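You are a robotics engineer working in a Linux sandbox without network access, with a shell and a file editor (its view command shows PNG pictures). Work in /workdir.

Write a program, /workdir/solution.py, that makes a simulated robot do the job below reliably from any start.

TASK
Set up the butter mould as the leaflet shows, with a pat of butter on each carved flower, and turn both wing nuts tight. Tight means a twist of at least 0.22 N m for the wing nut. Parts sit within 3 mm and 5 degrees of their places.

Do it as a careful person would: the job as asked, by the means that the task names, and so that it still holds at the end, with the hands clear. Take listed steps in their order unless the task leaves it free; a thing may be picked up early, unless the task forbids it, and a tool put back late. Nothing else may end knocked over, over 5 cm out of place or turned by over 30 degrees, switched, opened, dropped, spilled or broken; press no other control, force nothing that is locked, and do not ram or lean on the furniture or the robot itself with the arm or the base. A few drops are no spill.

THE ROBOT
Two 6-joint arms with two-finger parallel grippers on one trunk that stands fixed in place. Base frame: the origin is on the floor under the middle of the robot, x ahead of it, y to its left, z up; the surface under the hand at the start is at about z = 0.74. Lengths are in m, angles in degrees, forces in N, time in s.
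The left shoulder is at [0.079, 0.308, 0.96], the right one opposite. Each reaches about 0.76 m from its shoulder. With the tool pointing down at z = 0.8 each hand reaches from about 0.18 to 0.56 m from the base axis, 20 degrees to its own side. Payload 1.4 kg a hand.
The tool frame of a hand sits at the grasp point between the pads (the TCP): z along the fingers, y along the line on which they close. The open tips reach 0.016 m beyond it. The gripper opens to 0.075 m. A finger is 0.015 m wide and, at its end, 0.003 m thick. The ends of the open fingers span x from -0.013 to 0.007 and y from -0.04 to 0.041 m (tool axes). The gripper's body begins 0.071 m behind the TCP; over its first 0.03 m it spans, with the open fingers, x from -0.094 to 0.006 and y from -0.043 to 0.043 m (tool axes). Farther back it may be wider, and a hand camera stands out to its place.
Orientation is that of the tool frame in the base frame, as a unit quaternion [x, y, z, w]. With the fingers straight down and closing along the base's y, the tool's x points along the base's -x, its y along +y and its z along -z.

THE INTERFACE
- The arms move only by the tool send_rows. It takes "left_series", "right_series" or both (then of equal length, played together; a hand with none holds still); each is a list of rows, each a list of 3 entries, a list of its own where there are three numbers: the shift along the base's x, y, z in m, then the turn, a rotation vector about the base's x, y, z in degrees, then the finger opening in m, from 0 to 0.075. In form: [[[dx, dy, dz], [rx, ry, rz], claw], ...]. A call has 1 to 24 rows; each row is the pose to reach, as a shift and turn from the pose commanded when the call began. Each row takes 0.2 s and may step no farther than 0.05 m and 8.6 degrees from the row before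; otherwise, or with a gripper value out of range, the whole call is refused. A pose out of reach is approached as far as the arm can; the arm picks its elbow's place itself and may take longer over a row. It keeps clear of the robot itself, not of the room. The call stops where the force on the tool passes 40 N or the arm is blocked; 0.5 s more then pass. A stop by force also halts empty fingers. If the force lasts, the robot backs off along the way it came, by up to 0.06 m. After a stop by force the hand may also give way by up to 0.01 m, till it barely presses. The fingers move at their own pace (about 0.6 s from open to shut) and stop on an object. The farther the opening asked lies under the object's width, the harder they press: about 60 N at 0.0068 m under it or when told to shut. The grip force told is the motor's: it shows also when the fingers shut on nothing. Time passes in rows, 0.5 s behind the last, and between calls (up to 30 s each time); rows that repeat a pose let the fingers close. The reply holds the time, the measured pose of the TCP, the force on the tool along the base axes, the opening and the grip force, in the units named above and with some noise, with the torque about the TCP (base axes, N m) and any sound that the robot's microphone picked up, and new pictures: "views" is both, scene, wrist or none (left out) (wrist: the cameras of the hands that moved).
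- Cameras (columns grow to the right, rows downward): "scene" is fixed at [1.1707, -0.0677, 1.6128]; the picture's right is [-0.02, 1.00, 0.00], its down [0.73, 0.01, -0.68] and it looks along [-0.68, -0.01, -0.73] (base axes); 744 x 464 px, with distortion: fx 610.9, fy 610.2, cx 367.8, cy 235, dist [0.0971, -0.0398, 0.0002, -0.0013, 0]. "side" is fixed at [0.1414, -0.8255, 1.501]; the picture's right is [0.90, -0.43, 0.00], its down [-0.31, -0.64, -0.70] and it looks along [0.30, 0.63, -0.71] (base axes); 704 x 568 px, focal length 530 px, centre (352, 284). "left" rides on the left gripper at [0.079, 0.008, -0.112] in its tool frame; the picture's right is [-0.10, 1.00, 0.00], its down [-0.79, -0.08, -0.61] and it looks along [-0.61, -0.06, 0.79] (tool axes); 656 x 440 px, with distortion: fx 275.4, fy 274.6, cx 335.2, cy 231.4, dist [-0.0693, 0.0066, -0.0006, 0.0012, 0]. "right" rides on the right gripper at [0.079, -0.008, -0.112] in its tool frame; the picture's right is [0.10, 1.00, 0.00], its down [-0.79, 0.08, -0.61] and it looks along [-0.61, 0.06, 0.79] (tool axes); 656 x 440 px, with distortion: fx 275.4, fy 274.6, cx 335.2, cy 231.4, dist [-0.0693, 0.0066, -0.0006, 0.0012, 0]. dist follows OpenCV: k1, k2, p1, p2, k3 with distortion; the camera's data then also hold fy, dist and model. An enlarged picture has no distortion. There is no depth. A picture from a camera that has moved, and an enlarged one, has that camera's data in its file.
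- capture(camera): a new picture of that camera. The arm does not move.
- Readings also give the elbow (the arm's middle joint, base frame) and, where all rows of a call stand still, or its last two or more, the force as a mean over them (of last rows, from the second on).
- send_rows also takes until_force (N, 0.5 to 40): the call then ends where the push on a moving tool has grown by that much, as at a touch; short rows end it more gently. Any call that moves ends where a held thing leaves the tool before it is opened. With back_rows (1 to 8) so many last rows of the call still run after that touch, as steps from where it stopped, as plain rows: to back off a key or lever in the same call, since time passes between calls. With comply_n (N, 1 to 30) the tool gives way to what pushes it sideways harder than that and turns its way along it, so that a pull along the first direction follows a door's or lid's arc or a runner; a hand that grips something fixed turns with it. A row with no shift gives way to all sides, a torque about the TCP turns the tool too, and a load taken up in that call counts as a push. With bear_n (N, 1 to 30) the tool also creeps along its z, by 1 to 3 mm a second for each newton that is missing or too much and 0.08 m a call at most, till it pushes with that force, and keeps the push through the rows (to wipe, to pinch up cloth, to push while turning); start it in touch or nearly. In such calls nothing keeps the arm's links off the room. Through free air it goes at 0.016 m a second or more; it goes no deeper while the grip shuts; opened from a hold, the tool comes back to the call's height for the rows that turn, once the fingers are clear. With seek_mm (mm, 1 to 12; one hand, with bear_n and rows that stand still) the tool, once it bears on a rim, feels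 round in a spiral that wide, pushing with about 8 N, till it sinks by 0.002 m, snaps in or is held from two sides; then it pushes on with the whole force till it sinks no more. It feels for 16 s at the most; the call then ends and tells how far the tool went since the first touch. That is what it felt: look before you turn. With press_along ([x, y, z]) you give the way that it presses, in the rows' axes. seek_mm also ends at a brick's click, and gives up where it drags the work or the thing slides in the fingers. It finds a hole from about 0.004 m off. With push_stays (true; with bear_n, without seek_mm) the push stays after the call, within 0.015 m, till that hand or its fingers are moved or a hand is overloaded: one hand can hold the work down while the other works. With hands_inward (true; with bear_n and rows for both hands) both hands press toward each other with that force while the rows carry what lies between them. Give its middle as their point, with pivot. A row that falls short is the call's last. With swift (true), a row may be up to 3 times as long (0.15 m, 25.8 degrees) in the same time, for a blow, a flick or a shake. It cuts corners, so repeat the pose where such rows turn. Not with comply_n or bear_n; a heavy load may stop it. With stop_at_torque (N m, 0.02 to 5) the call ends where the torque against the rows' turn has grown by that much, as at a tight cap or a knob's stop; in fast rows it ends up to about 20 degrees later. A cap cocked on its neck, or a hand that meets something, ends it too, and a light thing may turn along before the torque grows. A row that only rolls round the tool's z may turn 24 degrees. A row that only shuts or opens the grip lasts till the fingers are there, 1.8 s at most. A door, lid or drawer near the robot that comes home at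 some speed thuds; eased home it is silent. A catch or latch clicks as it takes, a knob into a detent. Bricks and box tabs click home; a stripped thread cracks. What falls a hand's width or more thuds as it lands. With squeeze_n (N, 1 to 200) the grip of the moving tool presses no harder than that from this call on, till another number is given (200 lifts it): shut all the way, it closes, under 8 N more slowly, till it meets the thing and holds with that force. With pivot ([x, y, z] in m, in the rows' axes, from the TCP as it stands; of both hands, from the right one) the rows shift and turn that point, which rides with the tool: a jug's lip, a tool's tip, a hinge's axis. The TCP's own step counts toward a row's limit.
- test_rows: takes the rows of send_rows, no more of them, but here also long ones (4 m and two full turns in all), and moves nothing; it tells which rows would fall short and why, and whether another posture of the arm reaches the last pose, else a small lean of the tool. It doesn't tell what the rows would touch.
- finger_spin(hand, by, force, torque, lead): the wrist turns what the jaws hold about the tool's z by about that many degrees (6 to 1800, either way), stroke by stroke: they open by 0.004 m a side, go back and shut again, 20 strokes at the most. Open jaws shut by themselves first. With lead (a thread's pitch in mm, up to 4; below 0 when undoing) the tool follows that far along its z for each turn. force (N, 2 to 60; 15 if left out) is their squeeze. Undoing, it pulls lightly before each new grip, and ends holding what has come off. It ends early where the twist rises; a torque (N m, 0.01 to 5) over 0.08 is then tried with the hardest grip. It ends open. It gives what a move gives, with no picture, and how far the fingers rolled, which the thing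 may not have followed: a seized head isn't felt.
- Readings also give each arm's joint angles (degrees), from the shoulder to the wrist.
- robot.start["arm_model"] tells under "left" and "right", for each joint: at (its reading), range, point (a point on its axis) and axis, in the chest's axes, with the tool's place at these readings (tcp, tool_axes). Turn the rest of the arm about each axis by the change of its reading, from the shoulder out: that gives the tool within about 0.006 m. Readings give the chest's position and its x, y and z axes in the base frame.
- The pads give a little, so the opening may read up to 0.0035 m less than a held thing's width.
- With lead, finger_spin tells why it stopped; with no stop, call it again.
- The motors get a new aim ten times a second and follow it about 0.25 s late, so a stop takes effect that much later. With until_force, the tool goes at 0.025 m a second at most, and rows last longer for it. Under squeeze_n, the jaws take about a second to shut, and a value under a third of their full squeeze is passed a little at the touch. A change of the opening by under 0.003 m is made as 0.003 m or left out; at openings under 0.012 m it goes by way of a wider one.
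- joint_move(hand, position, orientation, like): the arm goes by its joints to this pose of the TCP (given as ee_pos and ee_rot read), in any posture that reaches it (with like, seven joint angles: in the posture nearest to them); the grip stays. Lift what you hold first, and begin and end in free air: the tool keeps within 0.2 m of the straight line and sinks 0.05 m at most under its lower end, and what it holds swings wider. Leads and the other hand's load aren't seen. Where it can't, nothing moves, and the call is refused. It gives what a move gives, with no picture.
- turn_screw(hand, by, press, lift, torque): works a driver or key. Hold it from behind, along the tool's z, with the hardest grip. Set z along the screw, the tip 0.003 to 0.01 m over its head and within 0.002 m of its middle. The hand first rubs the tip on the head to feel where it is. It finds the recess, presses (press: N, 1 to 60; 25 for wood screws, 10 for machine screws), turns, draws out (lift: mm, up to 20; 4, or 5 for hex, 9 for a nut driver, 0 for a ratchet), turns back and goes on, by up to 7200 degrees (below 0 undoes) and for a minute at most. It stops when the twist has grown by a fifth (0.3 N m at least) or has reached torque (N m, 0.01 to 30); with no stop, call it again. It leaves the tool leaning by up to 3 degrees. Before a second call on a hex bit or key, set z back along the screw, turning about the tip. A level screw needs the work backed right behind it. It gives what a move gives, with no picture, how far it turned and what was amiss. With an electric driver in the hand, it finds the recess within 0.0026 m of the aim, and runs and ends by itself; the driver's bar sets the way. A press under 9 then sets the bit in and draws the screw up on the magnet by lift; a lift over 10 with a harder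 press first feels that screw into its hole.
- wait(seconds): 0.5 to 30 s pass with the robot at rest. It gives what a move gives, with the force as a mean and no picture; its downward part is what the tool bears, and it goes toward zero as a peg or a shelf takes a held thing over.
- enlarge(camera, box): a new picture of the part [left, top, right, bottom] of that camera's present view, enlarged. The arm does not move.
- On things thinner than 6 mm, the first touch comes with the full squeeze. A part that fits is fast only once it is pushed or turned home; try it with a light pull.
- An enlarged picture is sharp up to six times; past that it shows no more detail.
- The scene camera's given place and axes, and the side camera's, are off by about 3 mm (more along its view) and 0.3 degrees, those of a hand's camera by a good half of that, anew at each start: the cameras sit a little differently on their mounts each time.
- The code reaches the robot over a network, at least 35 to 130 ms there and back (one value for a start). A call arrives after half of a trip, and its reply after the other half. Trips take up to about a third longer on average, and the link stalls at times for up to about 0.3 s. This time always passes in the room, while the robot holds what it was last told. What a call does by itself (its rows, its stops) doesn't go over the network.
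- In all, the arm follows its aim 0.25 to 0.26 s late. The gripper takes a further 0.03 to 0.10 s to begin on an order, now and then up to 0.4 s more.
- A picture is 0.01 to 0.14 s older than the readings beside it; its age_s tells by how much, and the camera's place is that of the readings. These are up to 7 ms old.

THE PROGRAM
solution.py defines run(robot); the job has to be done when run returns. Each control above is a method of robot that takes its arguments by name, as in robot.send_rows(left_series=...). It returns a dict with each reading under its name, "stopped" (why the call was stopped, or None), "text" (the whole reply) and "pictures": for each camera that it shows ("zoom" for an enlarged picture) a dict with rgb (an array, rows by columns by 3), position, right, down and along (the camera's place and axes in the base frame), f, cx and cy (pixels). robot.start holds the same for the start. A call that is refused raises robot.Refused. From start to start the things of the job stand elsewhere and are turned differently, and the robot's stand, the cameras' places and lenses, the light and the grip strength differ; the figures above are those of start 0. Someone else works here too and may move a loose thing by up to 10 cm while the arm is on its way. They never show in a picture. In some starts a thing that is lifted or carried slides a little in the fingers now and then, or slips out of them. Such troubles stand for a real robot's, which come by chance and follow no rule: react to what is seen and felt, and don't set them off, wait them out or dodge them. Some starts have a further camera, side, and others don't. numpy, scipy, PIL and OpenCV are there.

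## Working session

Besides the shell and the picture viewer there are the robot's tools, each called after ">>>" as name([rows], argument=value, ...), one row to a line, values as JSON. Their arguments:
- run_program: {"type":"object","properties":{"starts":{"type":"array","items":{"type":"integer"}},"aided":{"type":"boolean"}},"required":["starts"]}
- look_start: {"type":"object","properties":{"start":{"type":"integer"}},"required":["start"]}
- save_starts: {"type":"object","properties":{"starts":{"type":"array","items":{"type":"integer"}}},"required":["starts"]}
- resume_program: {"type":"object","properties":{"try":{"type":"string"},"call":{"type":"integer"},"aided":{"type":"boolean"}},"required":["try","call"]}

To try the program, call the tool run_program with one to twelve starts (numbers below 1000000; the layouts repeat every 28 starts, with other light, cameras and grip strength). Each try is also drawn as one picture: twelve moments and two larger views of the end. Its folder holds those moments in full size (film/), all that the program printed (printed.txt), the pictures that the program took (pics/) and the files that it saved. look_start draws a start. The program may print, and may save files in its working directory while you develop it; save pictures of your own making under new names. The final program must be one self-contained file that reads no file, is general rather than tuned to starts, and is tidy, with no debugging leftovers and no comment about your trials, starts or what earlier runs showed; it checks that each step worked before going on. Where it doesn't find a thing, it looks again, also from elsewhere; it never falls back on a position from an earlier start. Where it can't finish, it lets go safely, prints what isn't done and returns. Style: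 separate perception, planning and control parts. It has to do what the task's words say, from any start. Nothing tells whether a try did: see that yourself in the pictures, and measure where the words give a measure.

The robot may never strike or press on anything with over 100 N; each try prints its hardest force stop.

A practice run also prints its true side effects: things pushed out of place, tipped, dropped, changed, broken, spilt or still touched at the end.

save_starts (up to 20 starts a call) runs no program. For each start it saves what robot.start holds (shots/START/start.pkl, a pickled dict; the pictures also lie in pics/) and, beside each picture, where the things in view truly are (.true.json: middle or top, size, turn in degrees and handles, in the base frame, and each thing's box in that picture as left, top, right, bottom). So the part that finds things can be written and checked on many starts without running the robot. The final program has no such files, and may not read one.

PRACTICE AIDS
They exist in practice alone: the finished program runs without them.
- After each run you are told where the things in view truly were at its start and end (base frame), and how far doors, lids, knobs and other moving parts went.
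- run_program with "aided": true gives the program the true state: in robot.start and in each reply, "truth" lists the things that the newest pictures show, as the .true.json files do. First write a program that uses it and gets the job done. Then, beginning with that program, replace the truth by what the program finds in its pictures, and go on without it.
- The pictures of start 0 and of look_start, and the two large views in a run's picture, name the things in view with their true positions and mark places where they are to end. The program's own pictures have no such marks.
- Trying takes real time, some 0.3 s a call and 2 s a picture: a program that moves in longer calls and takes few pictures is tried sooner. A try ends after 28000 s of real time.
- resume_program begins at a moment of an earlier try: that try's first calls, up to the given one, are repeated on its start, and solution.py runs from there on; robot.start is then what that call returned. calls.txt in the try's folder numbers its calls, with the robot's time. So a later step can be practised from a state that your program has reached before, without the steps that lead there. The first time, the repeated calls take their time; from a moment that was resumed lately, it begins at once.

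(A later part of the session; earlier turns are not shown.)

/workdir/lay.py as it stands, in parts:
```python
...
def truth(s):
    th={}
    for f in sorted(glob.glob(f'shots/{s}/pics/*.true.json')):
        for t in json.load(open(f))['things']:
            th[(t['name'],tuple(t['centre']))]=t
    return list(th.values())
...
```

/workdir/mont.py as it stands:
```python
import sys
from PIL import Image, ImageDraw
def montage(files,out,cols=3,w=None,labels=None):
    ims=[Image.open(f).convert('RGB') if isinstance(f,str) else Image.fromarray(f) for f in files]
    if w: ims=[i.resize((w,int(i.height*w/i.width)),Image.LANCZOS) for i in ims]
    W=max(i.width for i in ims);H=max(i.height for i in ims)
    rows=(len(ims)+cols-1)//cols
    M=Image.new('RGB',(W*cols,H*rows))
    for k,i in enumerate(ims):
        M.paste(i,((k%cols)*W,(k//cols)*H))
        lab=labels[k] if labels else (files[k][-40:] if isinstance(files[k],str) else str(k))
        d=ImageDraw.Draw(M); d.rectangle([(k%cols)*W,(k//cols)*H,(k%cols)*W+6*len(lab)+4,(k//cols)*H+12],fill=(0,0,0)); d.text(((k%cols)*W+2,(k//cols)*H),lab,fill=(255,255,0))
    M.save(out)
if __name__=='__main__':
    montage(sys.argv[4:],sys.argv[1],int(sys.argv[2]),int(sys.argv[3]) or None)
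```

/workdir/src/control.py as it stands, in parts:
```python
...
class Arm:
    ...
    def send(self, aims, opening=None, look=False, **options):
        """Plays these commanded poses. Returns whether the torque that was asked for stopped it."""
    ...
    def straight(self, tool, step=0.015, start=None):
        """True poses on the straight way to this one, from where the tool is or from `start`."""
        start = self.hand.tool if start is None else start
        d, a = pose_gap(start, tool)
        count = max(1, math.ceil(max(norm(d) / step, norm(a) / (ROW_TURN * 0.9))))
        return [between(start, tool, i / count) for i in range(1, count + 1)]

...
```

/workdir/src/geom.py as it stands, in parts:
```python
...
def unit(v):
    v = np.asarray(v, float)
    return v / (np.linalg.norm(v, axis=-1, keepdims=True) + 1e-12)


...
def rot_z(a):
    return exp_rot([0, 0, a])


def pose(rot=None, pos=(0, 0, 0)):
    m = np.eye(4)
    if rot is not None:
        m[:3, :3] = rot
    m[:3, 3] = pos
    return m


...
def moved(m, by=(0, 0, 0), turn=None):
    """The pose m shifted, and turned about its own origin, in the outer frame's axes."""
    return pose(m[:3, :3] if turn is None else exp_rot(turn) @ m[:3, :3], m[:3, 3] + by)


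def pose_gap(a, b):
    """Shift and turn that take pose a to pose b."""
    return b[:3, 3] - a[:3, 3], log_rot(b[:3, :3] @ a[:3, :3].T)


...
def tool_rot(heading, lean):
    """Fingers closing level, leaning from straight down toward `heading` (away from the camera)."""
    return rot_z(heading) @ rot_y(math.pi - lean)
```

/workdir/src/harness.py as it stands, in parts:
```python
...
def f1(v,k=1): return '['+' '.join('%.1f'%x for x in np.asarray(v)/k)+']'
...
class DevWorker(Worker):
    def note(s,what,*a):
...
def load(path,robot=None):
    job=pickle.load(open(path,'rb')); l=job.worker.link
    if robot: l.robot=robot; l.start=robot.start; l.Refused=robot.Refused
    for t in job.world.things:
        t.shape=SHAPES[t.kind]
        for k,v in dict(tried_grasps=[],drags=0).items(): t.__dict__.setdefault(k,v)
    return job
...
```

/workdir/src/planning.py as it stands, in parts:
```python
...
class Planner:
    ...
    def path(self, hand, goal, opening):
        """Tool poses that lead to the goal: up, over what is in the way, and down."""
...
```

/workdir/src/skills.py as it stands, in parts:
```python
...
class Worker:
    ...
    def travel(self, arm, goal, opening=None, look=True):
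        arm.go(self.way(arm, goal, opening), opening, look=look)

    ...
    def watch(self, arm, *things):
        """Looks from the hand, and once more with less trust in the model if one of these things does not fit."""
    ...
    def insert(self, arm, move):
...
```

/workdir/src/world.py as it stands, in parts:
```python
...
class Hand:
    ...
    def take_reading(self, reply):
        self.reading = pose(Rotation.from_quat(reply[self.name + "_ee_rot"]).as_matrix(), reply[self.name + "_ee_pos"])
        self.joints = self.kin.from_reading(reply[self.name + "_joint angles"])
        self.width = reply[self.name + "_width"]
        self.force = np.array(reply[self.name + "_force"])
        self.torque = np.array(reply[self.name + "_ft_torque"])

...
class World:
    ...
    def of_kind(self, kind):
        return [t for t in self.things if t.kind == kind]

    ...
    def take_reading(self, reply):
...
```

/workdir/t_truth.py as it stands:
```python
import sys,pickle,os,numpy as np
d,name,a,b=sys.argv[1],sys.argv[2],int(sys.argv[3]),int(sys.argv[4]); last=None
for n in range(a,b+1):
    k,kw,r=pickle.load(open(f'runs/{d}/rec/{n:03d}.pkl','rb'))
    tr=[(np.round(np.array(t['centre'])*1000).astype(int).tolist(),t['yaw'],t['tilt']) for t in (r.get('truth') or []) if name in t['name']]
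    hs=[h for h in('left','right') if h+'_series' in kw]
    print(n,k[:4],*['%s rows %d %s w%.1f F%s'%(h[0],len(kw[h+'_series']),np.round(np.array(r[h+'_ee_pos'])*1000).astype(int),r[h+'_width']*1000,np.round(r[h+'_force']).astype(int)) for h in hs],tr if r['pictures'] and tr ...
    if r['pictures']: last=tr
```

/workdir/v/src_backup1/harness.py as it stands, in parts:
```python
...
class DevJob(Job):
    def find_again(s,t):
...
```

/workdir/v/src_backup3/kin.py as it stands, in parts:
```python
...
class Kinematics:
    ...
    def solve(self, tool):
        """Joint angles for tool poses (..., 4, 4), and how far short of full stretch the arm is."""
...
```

```bash
cd /workdir; cut -c1-200 runs/044_start18/log.txt | grep -v "^CK"
```

```text
[121 346s] drag carved plate left 70.0 0.07 [-77.9 -45.    0. ]
[122 362s] look l carve 0.00/106 | bad: ['carve']
[123 363s] look l carve 0.75/103 | bad: []
[124 365s] look l carve 0.28/110 | bad: ['carve']
[129 371s] grasp miss [4.1 -0.1 5.6] [0.0 -0.6 -0.0]
[130 373s] press [-1.9  0.3  2. ] [ 3.6  0.5 -1. ]
[131 377s] press [ 1.  -0.5 -0.4] [ 0.4  1.3 -9.8]
[133 383s] spot carved plate was [702.4 339.1 739.9] ('q 0.97 share 1.00', '[771.6 380.0 739.9]', 85, 0) [([0.761, 0.392, 0.746], -94.0, 0), ([0.469, -0.377, 0.746], 41.0, 0)]
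[133 383s] drag carved plate left 70.0 0.07 [-77.9 -45.    0. ]
[136 392s] grasp miss [-1.0 -0.6 -1.1] [0.0 0.2 -0.2]
[137 394s] press [0.3 0.5 2.3] [ 2.8 -1.9 -1.2]
[138 397s] press [ 0.9  0.4 -1.2] [ -1.4   2.1 -10.3]
[140 403s] spot carved plate was [697.9 335.8 740.1] ('q 0.99 share 1.00', '[769.5 378.5 739.8]', 85, 0) [([0.758, 0.391, 0.746], -95.0, 0), ([0.469, -0.377, 0.746], 41.0, 0)]
[140 403s] drag carved plate left 70.0 0.07 [-77.9 -45.    0. ]
[143 412s] grasp miss [-0.8 0.5 1.3] [-0.2 -0.2 0.3]
[144 414s] press [-1.1  0.1  1.2] [ 1.7  0.4 -0.5]
[145 418s] press [ 1.8 -0.2 -0.7] [-0.9 -0.3 -8.5]
[147 424s] spot carved plate was [694.7 334.5 739.9] ('q 1.00 share 1.00', '[766.3 376.6 739.6]', 85, 0) [([0.753, 0.389, 0.746], -95.0, 0), ([0.469, -0.377, 0.746], 41.0, 0)]
[147 424s] === move carved plate left cost 11.8 lean 54 w 66 [766.3 376.6 739.6] -> [560.0 -60.0 740.0] False rough
[149 434s] look l carve 0.79/123 | bad: ['leafl']
[153 449s] grasp miss [-0.4 0.8 0.6] [-0.2 -0.4 0.3]
[154 451s] width 65.1 66.0
[155 455s] look l carve 0.91/58 | bad: ['leafl']
  [156] > left hand out of reach, approached as far as the arm can: row 5 (row 5: the arm is stretched; short by 0.013 m and 0.0 degrees)
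[156] TROUBLE a pose is out of reach
Trouble: a pose is out of reach
STUCK too many tries have failed
```

```bash
cd /workdir; R=runs/044_start18/ov; ls $R | tr '\n' ' '; python mont.py /tmp/a.png 2 800 $R/122.jpg $R/123.jpg $R/135.jpg $R/136.jpg; python t_truth.py 044_start18 plate 133 140
```

```text
122.jpg 123.jpg 124.jpg 125.jpg 126.jpg 133.jpg 134.jpg 135.jpg 136.jpg 140.jpg 141.jpg 142.jpg 143.jpg 147.jpg 148.jpg 149.jpg 150.jpg 155.jpg 133 send l rows 14 [590 343 867] w74.7 F[0 0 0] [([761, 392, 746], -94.0, 0), ([469, -377, 746], 41.0, 0)]
134 send l rows 14 [754 380 836] w74.7 F[-1  0  0] 
135 send l rows 6 [754 383 798] w74.7 F[-1  0  0] 
136 send l rows 3 [754 383 786] w74.7 F[-1  0  1] 
137 send l rows 5 [758 382 778] w74.7 F[0 0 2] 
138 send l rows 16 [677 338 767] w74.7 F[ 1  0 -1] 
139 send l rows 7 [677 337 814] w74.7 F[1 1 0] 
140 send l rows 14 [582 340 862] w74.7 F[0 0 0] [([758, 391, 746], -95.0, 0), ([469, -377, 746], 41.0, 0)]
```

View /tmp/a.png

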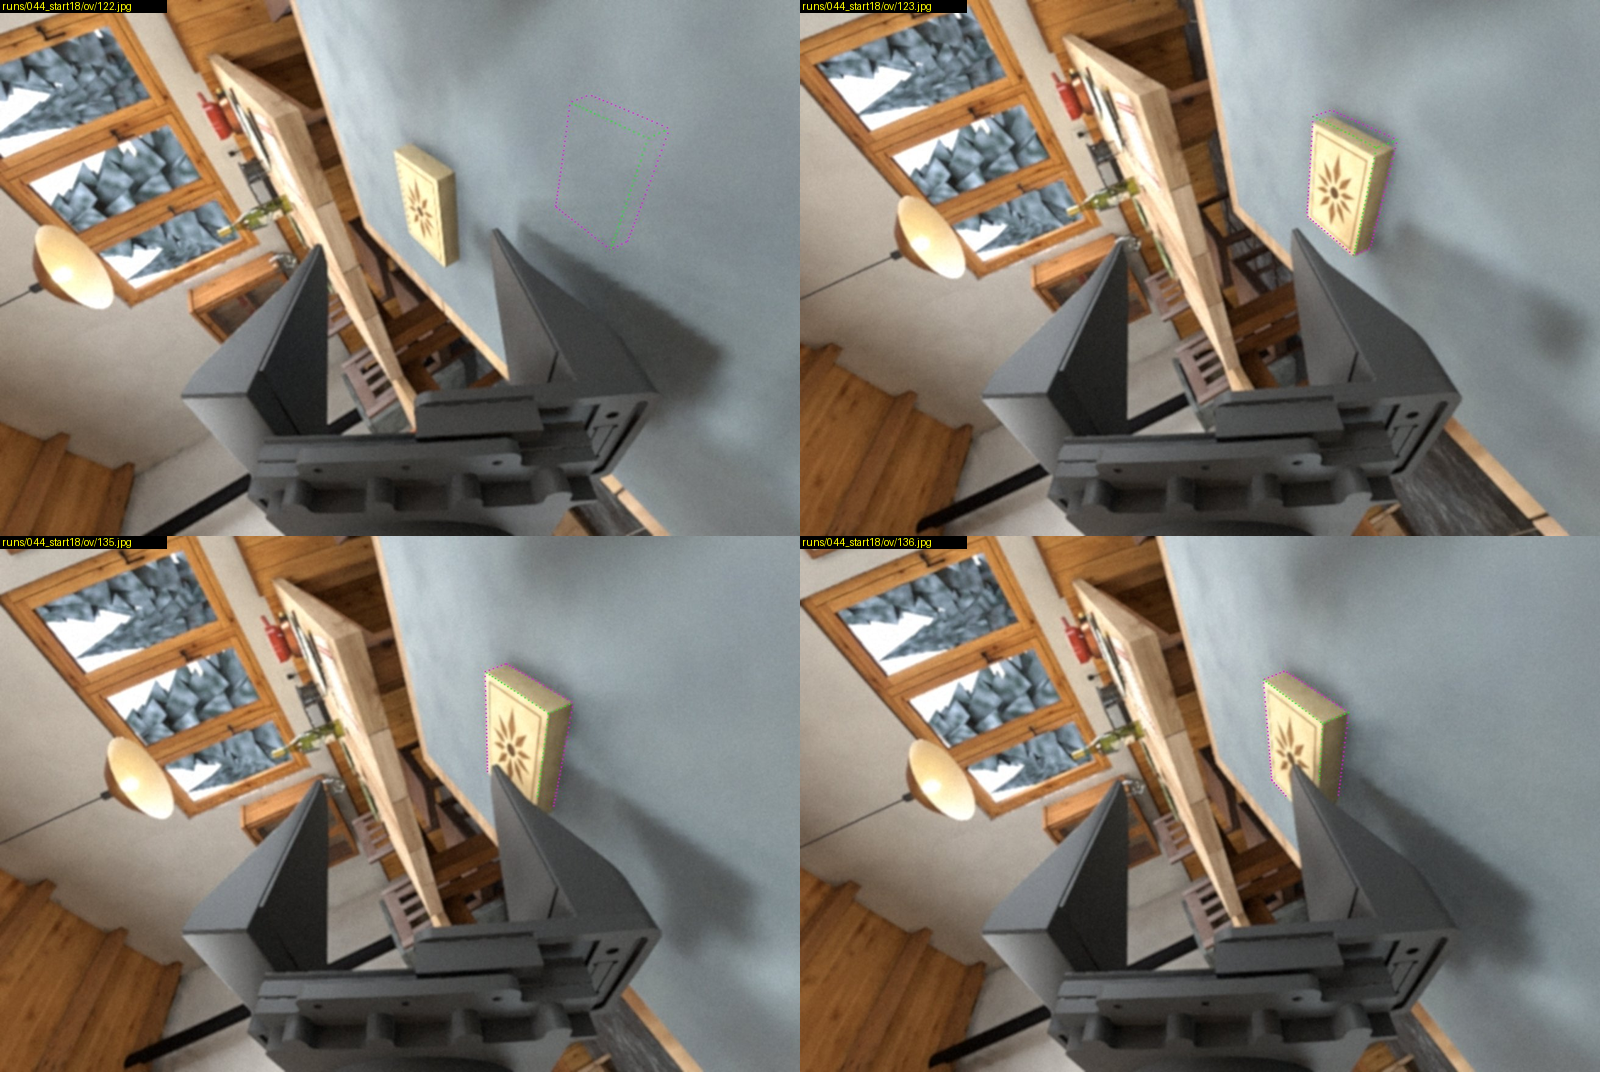

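```bash
cd /workdir; cat > solution.py <<'E'
import sys; sys.path.insert(0,'/workdir/src')
from harness import *
def run(robot):
    job=load('/workdir/runs/042_start18/ck/121.pkl',robot); w=job.world; w.take_reading(robot.start); K=job.worker
    hand=w.hands['left']; arm=K.arms[hand]; arm.aim=hand.reading.copy(); arm.adrift=True
    thing=max(w.of_kind('carved plate'),key=lambda t:t.pose[0,3])
    arm.send([moved(arm.aim,[-0.03*i,0,0.02*i]) for i in (1,2,3)])
    robot.wait(seconds=3)
    for lean,roll,op,depth,inset in ((65,-80,OPEN,14,16),(58,-80,0,10,10),(65,-45,OPEN,10,12),(55,0,0,10,8)):
        thing.lost=True; K.find_again(thing)
        rad=unit((thing.centre-hand.kin.foot)*[1,1,0])
        rot=tool_rot(math.atan2(rad[1],rad[0]),lean*DEG)@rot_z(roll*DEG)
        ends=CLOUD.at(op)[CLOUD.points[:,2]>15*MM]@rot.T; tip=ends[ends[:,2]<ends[:,2].min()+.5*MM].mean(0)
        tool=pose(rot,thing.centre+UP*6*MM-rad*(23-inset)*MM-tip); by=-rad*.03; planned=thing.pose
        print('TRY',lean,roll,op,depth,'spare',hand.kin.solve(tool)[1])
        def at(height, part=0.0): return moved(tool, thing.pose[:3, 3] - planned[:3, 3] + UP * height + by * part)
        try:
            K.travel(arm,at(.04),op); K.watch(arm,thing)
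            arm.go(arm.straight(at(.012),.008),look=True); K.watch(arm,thing); K.note('grasp',arm,at(.012))
            arm.go(arm.straight(at(-depth*MM),.004),free=False,look=True); print('press',hand.force,f1(pose_gap(at(0),hand.tool)[0],MM),K.link.truth[0]['centre'])
            for a,b in((0,.2),(.2,.5),(.5,1)):
                arm.go(arm.straight(at(-depth*MM,b),.004,at(-depth*MM,a)),free=False,look=True); print('drag',hand.force,f1(pose_gap(at(0,b),hand.tool)[0],MM),[t['centre'] for t in K.link.truth if 'plate' in t['name']])
            arm.go(arm.straight(at(.04,1),.01))
        except Trouble as e: print('T',e)
E
```

```text
(no output)
```

>>> resume_program(try="042_start18", call=123, aided=true)

```text
start 18: the program ran to its end; ended at 449 s after 34 calls; force stops 0; side effects: none; picture: runs/045_start18/film.png
truly, at the start (base frame, m): mould base middle [0.512, 0.038, 0.8], turned -89.0 degrees; long side middle [0.414, 0.437, 0.776], turned 31.0 degrees; long side middle [0.44, 0.394, 0.776], turned 31.0 degrees; cross board middle [0.466, 0.351, 0.773], turned 31.0 degrees; cross board middle [0.492, 0.309, 0.773], turned 31.0 degrees; cross board middle [0.518, 0.266, 0.773], turned 31.0 degrees; carved plate middle [0.764, 0.393, 0.746], turned -94.0 degrees; butter pat middle [0.461, -0.181, 0.762], turned -6.0 degrees; pressing block middle [0.389, 0.146, 0.756], turned -139.0 degrees; carved plate middle [0.469, -0.377, 0.746], turned 41.0 degrees; butter pat middle [0.453, -0.266, 0.762], turned -6.0 degrees; pressing block middle [0.687, -0.345, 0.756], turned 83.0 degrees; press bar middle [0.351, -0.214, 0.747], turned 95.0 degrees; wing nut middle [0.372, -0.014, 0.749], turned -106.0 degrees; wing nut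 middle [0.685, -0.212, 0.749], turned 127.0 degrees; butter slate middle [0.457, -0.224, 0.744], turned -96.0 degrees
truly, at the end (base frame, m): mould base middle [0.365, 0.092, 0.8], turned -90.0 degrees; long side middle [0.414, 0.437, 0.776], turned 31.0 degrees; long side middle [0.44, 0.394, 0.776], turned 31.0 degrees; cross board middle [0.466, 0.351, 0.773], turned 31.0 degrees; cross board middle [0.492, 0.309, 0.773], turned 31.0 degrees; cross board middle [0.518, 0.266, 0.773], turned 31.0 degrees; carved plate middle [0.758, 0.392, 0.746], turned -93.0 degrees; butter pat middle [0.461, -0.181, 0.762], turned -6.0 degrees; pressing block middle [0.359, -0.459, 0.756], turned -160.0 degrees; carved plate middle [0.469, -0.377, 0.746], turned 41.0 degrees; butter pat middle [0.453, -0.266, 0.762], turned -6.0 degrees; pressing block middle [0.687, -0.345, 0.756], turned 83.0 degrees; press bar middle [0.351, -0.214, 0.747], turned 95.0 degrees; wing nut middle [0.524, -0.432, 0.749], turned 170.0 degrees; board stand middle [0.466, 0.351, 0.75], turned -59.0 degrees; little fir middle [0.38, -0.59, 0.767], turned -90.0 degrees
[123 363s] spot carved plate was [773.1 381.5 739.9] ('q 0.97 share 1.00', '[778.9 381.8 740.1]', 85, 0) [([0.764, 0.393, 0.746], -94.0, 0), ([0.469, -0.377, 0.746], 41.0, 0)]
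TRY 65 -80 0.075 14 spare 0.02692141806495768
[125 371s] grasp miss [-1.1 -0.3 -1.8] [-0.5 0.0 -0.2]
press [-0.4  0.1  1.3] [4.1 0.4 -1.9] [0.365, 0.092, 0.8]
drag [2.2 0.9 0.4] [6.2 1.9 -1.5] [[0.766, 0.394, 0.746], [0.469, -0.377, 0.746]]
drag [ 6.2  0.6 -0.5] [6.8 0.6 -0.5] [[0.764, 0.393, 0.746], [0.469, -0.377, 0.746]]
drag [ 2.7  0.5 -0.2] [6.8 1.5 -0.1] [[0.76, 0.392, 0.746], [0.469, -0.377, 0.746]]
[131 388s] spot carved plate was [781.9 382.6 740.5] ('q 0.95 share 1.00', '[774.1 380.1 739.9]', 86, 0) [([0.76, 0.392, 0.746], -94.0, 0), ([0.469, -0.377, 0.746], 41.0, 0)]
TRY 58 -80 0 10 spare 0.03584571114612828
[133 394s] grasp miss [-2.6 0.8 -2.7] [-0.1 0.7 -0.1]
press [-0.2  0.1  1.6] [3.6 1.2 -2.2] [0.365, 0.092, 0.8]
drag [ 2.4  0.5 -0.7] [5.5 2.1 -1.8] [[0.76, 0.392, 0.746], [0.469, -0.377, 0.746]]
drag [ 2.4  0.1 -1.1] [4.8 2.2 -1.2] [[0.759, 0.392, 0.746], [0.469, -0.377, 0.746]]
drag [-2.8 -0.7  1.8] [-0.8 0.4 -12.5] [[0.759, 0.392, 0.746], [0.469, -0.377, 0.746]]
[139 406s] spot carved plate was [776.6 380.8 739.9] ('q 0.95 share 1.00', '[771.2 378.5 739.8]', 85, 0) [([0.759, 0.392, 0.746], -94.0, 0), ([0.469, -0.377, 0.746], 41.0, 0)]
TRY 65 -45 0.075 10 spare 0.03530658469330522
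[141 411s] grasp miss [-1.7 0.5 -1.4] [-0.2 0.2 -0.0]
press [-0.9  0.2  0.6] [3.2 2.3 -1.1] [0.365, 0.092, 0.8]
drag [ 2.6 -0.4 -0.2] [4.5 2.9 -0.3] [[0.76, 0.392, 0.746], [0.469, -0.377, 0.746]]
drag [ 4.5  0.7 -1. ] [4.9 3.4 0.2] [[0.759, 0.392, 0.746], [0.469, -0.377, 0.746]]
drag [ 5.4  0.7 -2.7] [0.0 2.7 -9.3] [[0.758, 0.392, 0.746], [0.469, -0.377, 0.746]]
[147 424s] spot carved plate was [776.4 377.9 739.9] ('q 0.95 share 1.00', '[771.2 377.6 739.9]', 85, 0) [([0.758, 0.392, 0.746], -93.0, 0), ([0.469, -0.377, 0.746], 41.0, 0)]
TRY 55 0 0 10 spare 0.016657585927370044
[149 434s] look l carve 0.83/88 | bad: ['leafl']
[149 434s] grasp miss [-6.1 0.2 -17.9] [-0.2 2.1 0.1]
press [1.4 1.  0.2] [6.7 1.6 3.6] [0.365, 0.092, 0.8]
drag [-8.3 -0.3  1.5] [11.0 3.4 23.4] [[0.758, 0.392, 0.746], [0.469, -0.377, 0.746]]
drag [-3.5  0.   0.1] [4.2 2.8 4.0] [[0.758, 0.392, 0.746], [0.469, -0.377, 0.746]]
drag [ 3.  -0.6 -0.4] [5.5 2.6 5.1] [[0.758, 0.392, 0.746], [0.469, -0.377, 0.746]]
```

```bash
cd /workdir; cut -c1-200 runs/045_start18/printed.txt | grep -v "^CK"
```

```text
[123 363s] spot carved plate was [773.1 381.5 739.9] ('q 0.97 share 1.00', '[778.9 381.8 740.1]', 85, 0) [([0.764, 0.393, 0.746], -94.0, 0), ([0.469, -0.377, 0.746], 41.0, 0)]
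TRY 65 -80 0.075 14 spare 0.02692141806495768
[125 371s] grasp miss [-1.1 -0.3 -1.8] [-0.5 0.0 -0.2]
press [-0.4  0.1  1.3] [4.1 0.4 -1.9] [0.365, 0.092, 0.8]
drag [2.2 0.9 0.4] [6.2 1.9 -1.5] [[0.766, 0.394, 0.746], [0.469, -0.377, 0.746]]
drag [ 6.2  0.6 -0.5] [6.8 0.6 -0.5] [[0.764, 0.393, 0.746], [0.469, -0.377, 0.746]]
drag [ 2.7  0.5 -0.2] [6.8 1.5 -0.1] [[0.76, 0.392, 0.746], [0.469, -0.377, 0.746]]
[131 388s] spot carved plate was [781.9 382.6 740.5] ('q 0.95 share 1.00', '[774.1 380.1 739.9]', 86, 0) [([0.76, 0.392, 0.746], -94.0, 0), ([0.469, -0.377, 0.746], 41.0, 0)]
TRY 58 -80 0 10 spare 0.03584571114612828
[133 394s] grasp miss [-2.6 0.8 -2.7] [-0.1 0.7 -0.1]
press [-0.2  0.1  1.6] [3.6 1.2 -2.2] [0.365, 0.092, 0.8]
drag [ 2.4  0.5 -0.7] [5.5 2.1 -1.8] [[0.76, 0.392, 0.746], [0.469, -0.377, 0.746]]
drag [ 2.4  0.1 -1.1] [4.8 2.2 -1.2] [[0.759, 0.392, 0.746], [0.469, -0.377, 0.746]]
drag [-2.8 -0.7  1.8] [-0.8 0.4 -12.5] [[0.759, 0.392, 0.746], [0.469, -0.377, 0.746]]
[139 406s] spot carved plate was [776.6 380.8 739.9] ('q 0.95 share 1.00', '[771.2 378.5 739.8]', 85, 0) [([0.759, 0.392, 0.746], -94.0, 0), ([0.469, -0.377, 0.746], 41.0, 0)]
TRY 65 -45 0.075 10 spare 0.03530658469330522
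[141 411s] grasp miss [-1.7 0.5 -1.4] [-0.2 0.2 -0.0]
press [-0.9  0.2  0.6] [3.2 2.3 -1.1] [0.365, 0.092, 0.8]
drag [ 2.6 -0.4 -0.2] [4.5 2.9 -0.3] [[0.76, 0.392, 0.746], [0.469, -0.377, 0.746]]
drag [ 4.5  0.7 -1. ] [4.9 3.4 0.2] [[0.759, 0.392, 0.746], [0.469, -0.377, 0.746]]
drag [ 5.4  0.7 -2.7] [0.0 2.7 -9.3] [[0.758, 0.392, 0.746], [0.469, -0.377, 0.746]]
[147 424s] spot carved plate was [776.4 377.9 739.9] ('q 0.95 share 1.00', '[771.2 377.6 739.9]', 85, 0) [([0.758, 0.392, 0.746], -93.0, 0), ([0.469, -0.377, 0.746], 41.0, 0)]
TRY 55 0 0 10 spare 0.016657585927370044
[149 434s] look l carve 0.83/88 | bad: ['leafl']
[149 434s] grasp miss [-6.1 0.2 -17.9] [-0.2 2.1 0.1]
press [1.4 1.  0.2] [6.7 1.6 3.6] [0.365, 0.092, 0.8]
drag [-8.3 -0.3  1.5] [11.0 3.4 23.4] [[0.758, 0.392, 0.746], [0.469, -0.377, 0.746]]
drag [-3.5  0.   0.1] [4.2 2.8 4.0] [[0.758, 0.392, 0.746], [0.469, -0.377, 0.746]]
drag [ 3.  -0.6 -0.4] [5.5 2.6 5.1] [[0.758, 0.392, 0.746], [0.469, -0.377, 0.746]]
```

```bash
cd /workdir; for d in 039_start11 039_start17 042_start13 042_start16 039_start0; do echo == $d; grep -A9 -E "=== move (carved|pressing).*\[(6[6-9]|7)[0-9.]+ " runs/$d/log.txt | grep -v -E "^CK|stops so|align|down|placed" | cut -c1-150 | head -14; done; python - <<'E'
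import pickle,glob
for d in ['039_start11','039_start17','042_start13','042_start16']:
    out=[]
    for f in sorted(glob.glob(f'/workdir/runs/{d}/rec/*.pkl'))[:330]:
        k,kw,r=pickle.load(open(f,'rb'))
        for h in('left','right'):
            if h+'_series' in kw and r[h+'_joint angles'][3]<50: out.append('%s%s:%.0f'%(f[-7:-4],h[0],r[h+'_joint angles'][3]-13.8))
    print(d,*out)
E
```

```text
== 039_start11
[54 165s] === move carved plate left cost 9.1 lean 48 w 46 [756.7 215.7 739.3] -> [580.0 40.0 740.0] False rough
[58 178s] look l carve 0.47/93 | bad: ['carve']
[59 180s] look l carve 0.69/89 | bad: []
[62 186s] grasp miss [-5.0 2.4 -2.7] [0.1 0.1 -0.0]
[63 188s] width 45.2 46.0
[67 199s] tilt 4.17
[69 201s] === move carved plate right cost 0.0 lean 10 w 46 [421.2 -461.3 739.9] -> [432.2 -25.8 764.0] True 
[74 213s] grasp miss [0.3 0.6 0.5] [0.1 -0.0 0.3]
[75 215s] width 45.0 46.0
== 039_start17
[88 245s] === move carved plate right cost 5.1 lean 47 w 66 [741.1 -190.6 739.6] -> [394.2 51.3 764.4] True 
[89 249s] look r carve 1.00/116 | bad: ['leafl']
[91 255s] look r carve 0.99/120 | bad: ['leafl']
[91 255s] grasp miss [-0.6 0.1 1.4] [-0.1 -0.4 -0.1]
[92 256s] width 65.0 66.0
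[97 268s] glance carve 0.00/0 base 0.43/56 | bad: ['base']
[101 276s] glance carve 0.00/0 base 0.23/38 | bad: ['base']
== 042_start13
[130 358s] === move carved plate left cost 3.1 lean 30 w 66 [670.3 320.8 739.4] -> [457.8 48.1 764.0] True 
[135 372s] grasp miss [-0.4 -0.4 -1.2] [-0.2 0.2 -0.0]
[136 373s] width 65.0 66.0
[145 392s] look l carve 1.00/82 base 0.96/670 | bad: ['wing ']
    truth [0.46, 0.045, 0.77] -90.0 0 [0.764, 0.776] est [457.4 48.3 770.4] 90.9
--
[268 663s] === move pressing block right cost 0.9 lean 40 w 20 [670.1 -330.0 739.7] -> [456.9 49.1 804.1] True 
[271 671s] grasp miss [0.9 0.3 0.1] [0.5 0.2 -0.2]
[272 672s] width 20.6 20.4
    truth [0.461, 0.044, 0.82] -90.0 0 [0.804, 0.836] est [460.3 49.8 810.2] 91.2
== 042_start16
[257 610s] === move pressing block right cost 2.8 lean 58 w 20 [755.3 -414.5 739.6] -> [390.5 -20.4 804.0] True 
[259 621s] look r press 0.93/138 | bad: ['leafl']
[260 624s] look r press 0.83/144 | bad: ['leafl']
[261 627s] look r press 0.89/114 | bad: ['leafl']
== 039_start0
[35 112s] === move carved plate left cost 8.1 lean 54 w 46 [696.8 132.4 739.9] -> [320.0 140.0 740.0] False rough
[38 122s] look l carve 0.70/105 | bad: ['leafl']
[42 127s] grasp miss [-0.1 1.1 -0.1] [0.0 0.2 -0.2]
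[43 128s] width 44.8 46.0
[44 130s] look l carve 0.68/77 | bad: ['leafl']
  [45] > left hand out of reach, approached as far as the arm can: row 18 (row 18: the arm would meet the robot's body; short by 0.007 m and 0.0 degre
  [46] > left hand out of reach, approached as far as the arm can: row 1 (row 1: the arm would meet the robot's body; short by 0.005 m and 0.0 degrees
[46 136s] tilt 3.47
  [47] > heard: thud
[48 139s] look l carve 0.00/0 | bad: []
039_start11 056l:15 057l:11 058l:4 059l:4 060l:6 061l:3 062l:3 063l:2 064l:0 087l:28 088l:33 089l:34 090l:34 091l:33 092l:33 093l:33 094l:31
039_start17 060l:26 061l:31 062l:31 063l:30 064l:30 065l:31 066l:31 067l:28 089r:15 090r:17 091r:20 092r:19 093r:19
042_start13 024r:34 025r:35 132l:31 133l:34 134l:34 135l:33 136l:33 137l:30 273r:35
042_start16 066l:6 067l:6 071l:3 073l:3 075l:3 077l:3 085r:32 190l:23 191l:27 193l:30 194l:33 198l:31 259r:29 260r:30 261r:29 262r:28 263r:28 264r:28 265r:28 266r:28
```

```bash
cd /workdir; ls; wc -l src/*.py; cp dev_solution.py solution.py; cat dev_solution.py; cat build.py
```

```text
build.py
crop.py
dev.py
dev_solution.py
ed.py
lay.py
mont.py
pics
replay.py
runs
shots
solution.py
src
start0
sumlog.sh
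t_arms.py
t_ba.py
t_beam.py
t_but.py
t_but2.py
t_but3.py
t_cmd.py
t_col.py
t_det.py
t_det2.py
t_det3.py
t_dim.py
t_dims.py
t_err.py
t_fail.py
t_far.py
t_fing.py
t_fing2.py
t_fit.py
t_go.py
t_guard.py
t_guard2.py
t_jerr.py
t_jerr2.py
t_kin.py
t_look.py
t_loop.py
t_map.py
t_noise.py
t_nut.py
t_plan.py
t_truth.py
topdown.py
v
   155 src/control.py
    51 src/explore.py
   305 src/finding.py
    91 src/geom.py
   129 src/harness.py
   189 src/job.py
    70 src/kin.py
   452 src/planning.py
   205 src/shapes.py
   538 src/skills.py
   289 src/vision.py
   389 src/world.py
  2863 total
import sys; sys.path.insert(0,'/workdir/src')
from harness import *
def run(robot): dev_run(robot)
"""Joins src/*.py into one self-contained solution.py."""
import re,sys
parts=[]; imports=[]
for name in "geom kin shapes vision world finding planning control skills job".split():
    s=open(f'/workdir/src/{name}.py').read()
    s=re.sub(r'^from \w+ import \*\n','',s,flags=re.M)
    imports+=re.findall(r'^(?:import|from) .*$',s,flags=re.M)
    s=re.sub(r'^(?:import|from) .*\n','',s,flags=re.M)
    s=re.sub(r'^ *self\.(worker\.)?note\(.*\n','',s,flags=re.M)
    s=s.replace('    def note(self, *words):\n        pass\n\n','')
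    parts.append(s.strip('\n'))
std=sorted(i for i in set(imports) if i.split()[1] in('functools','itertools','math'))
rest=sorted((i for i in set(imports) if i not in std),key=lambda i:(i.startswith('from'),i))
head=open('/workdir/src/head.txt').read()
open(sys.argv[1] if len(sys.argv)>1 else '/workdir/solution.py','w').write(head+'\n'.join(std)+'\n\n'+'\n'.join(rest)+'\n\n'+'\n\n\n'.join(parts)+'\n')
```

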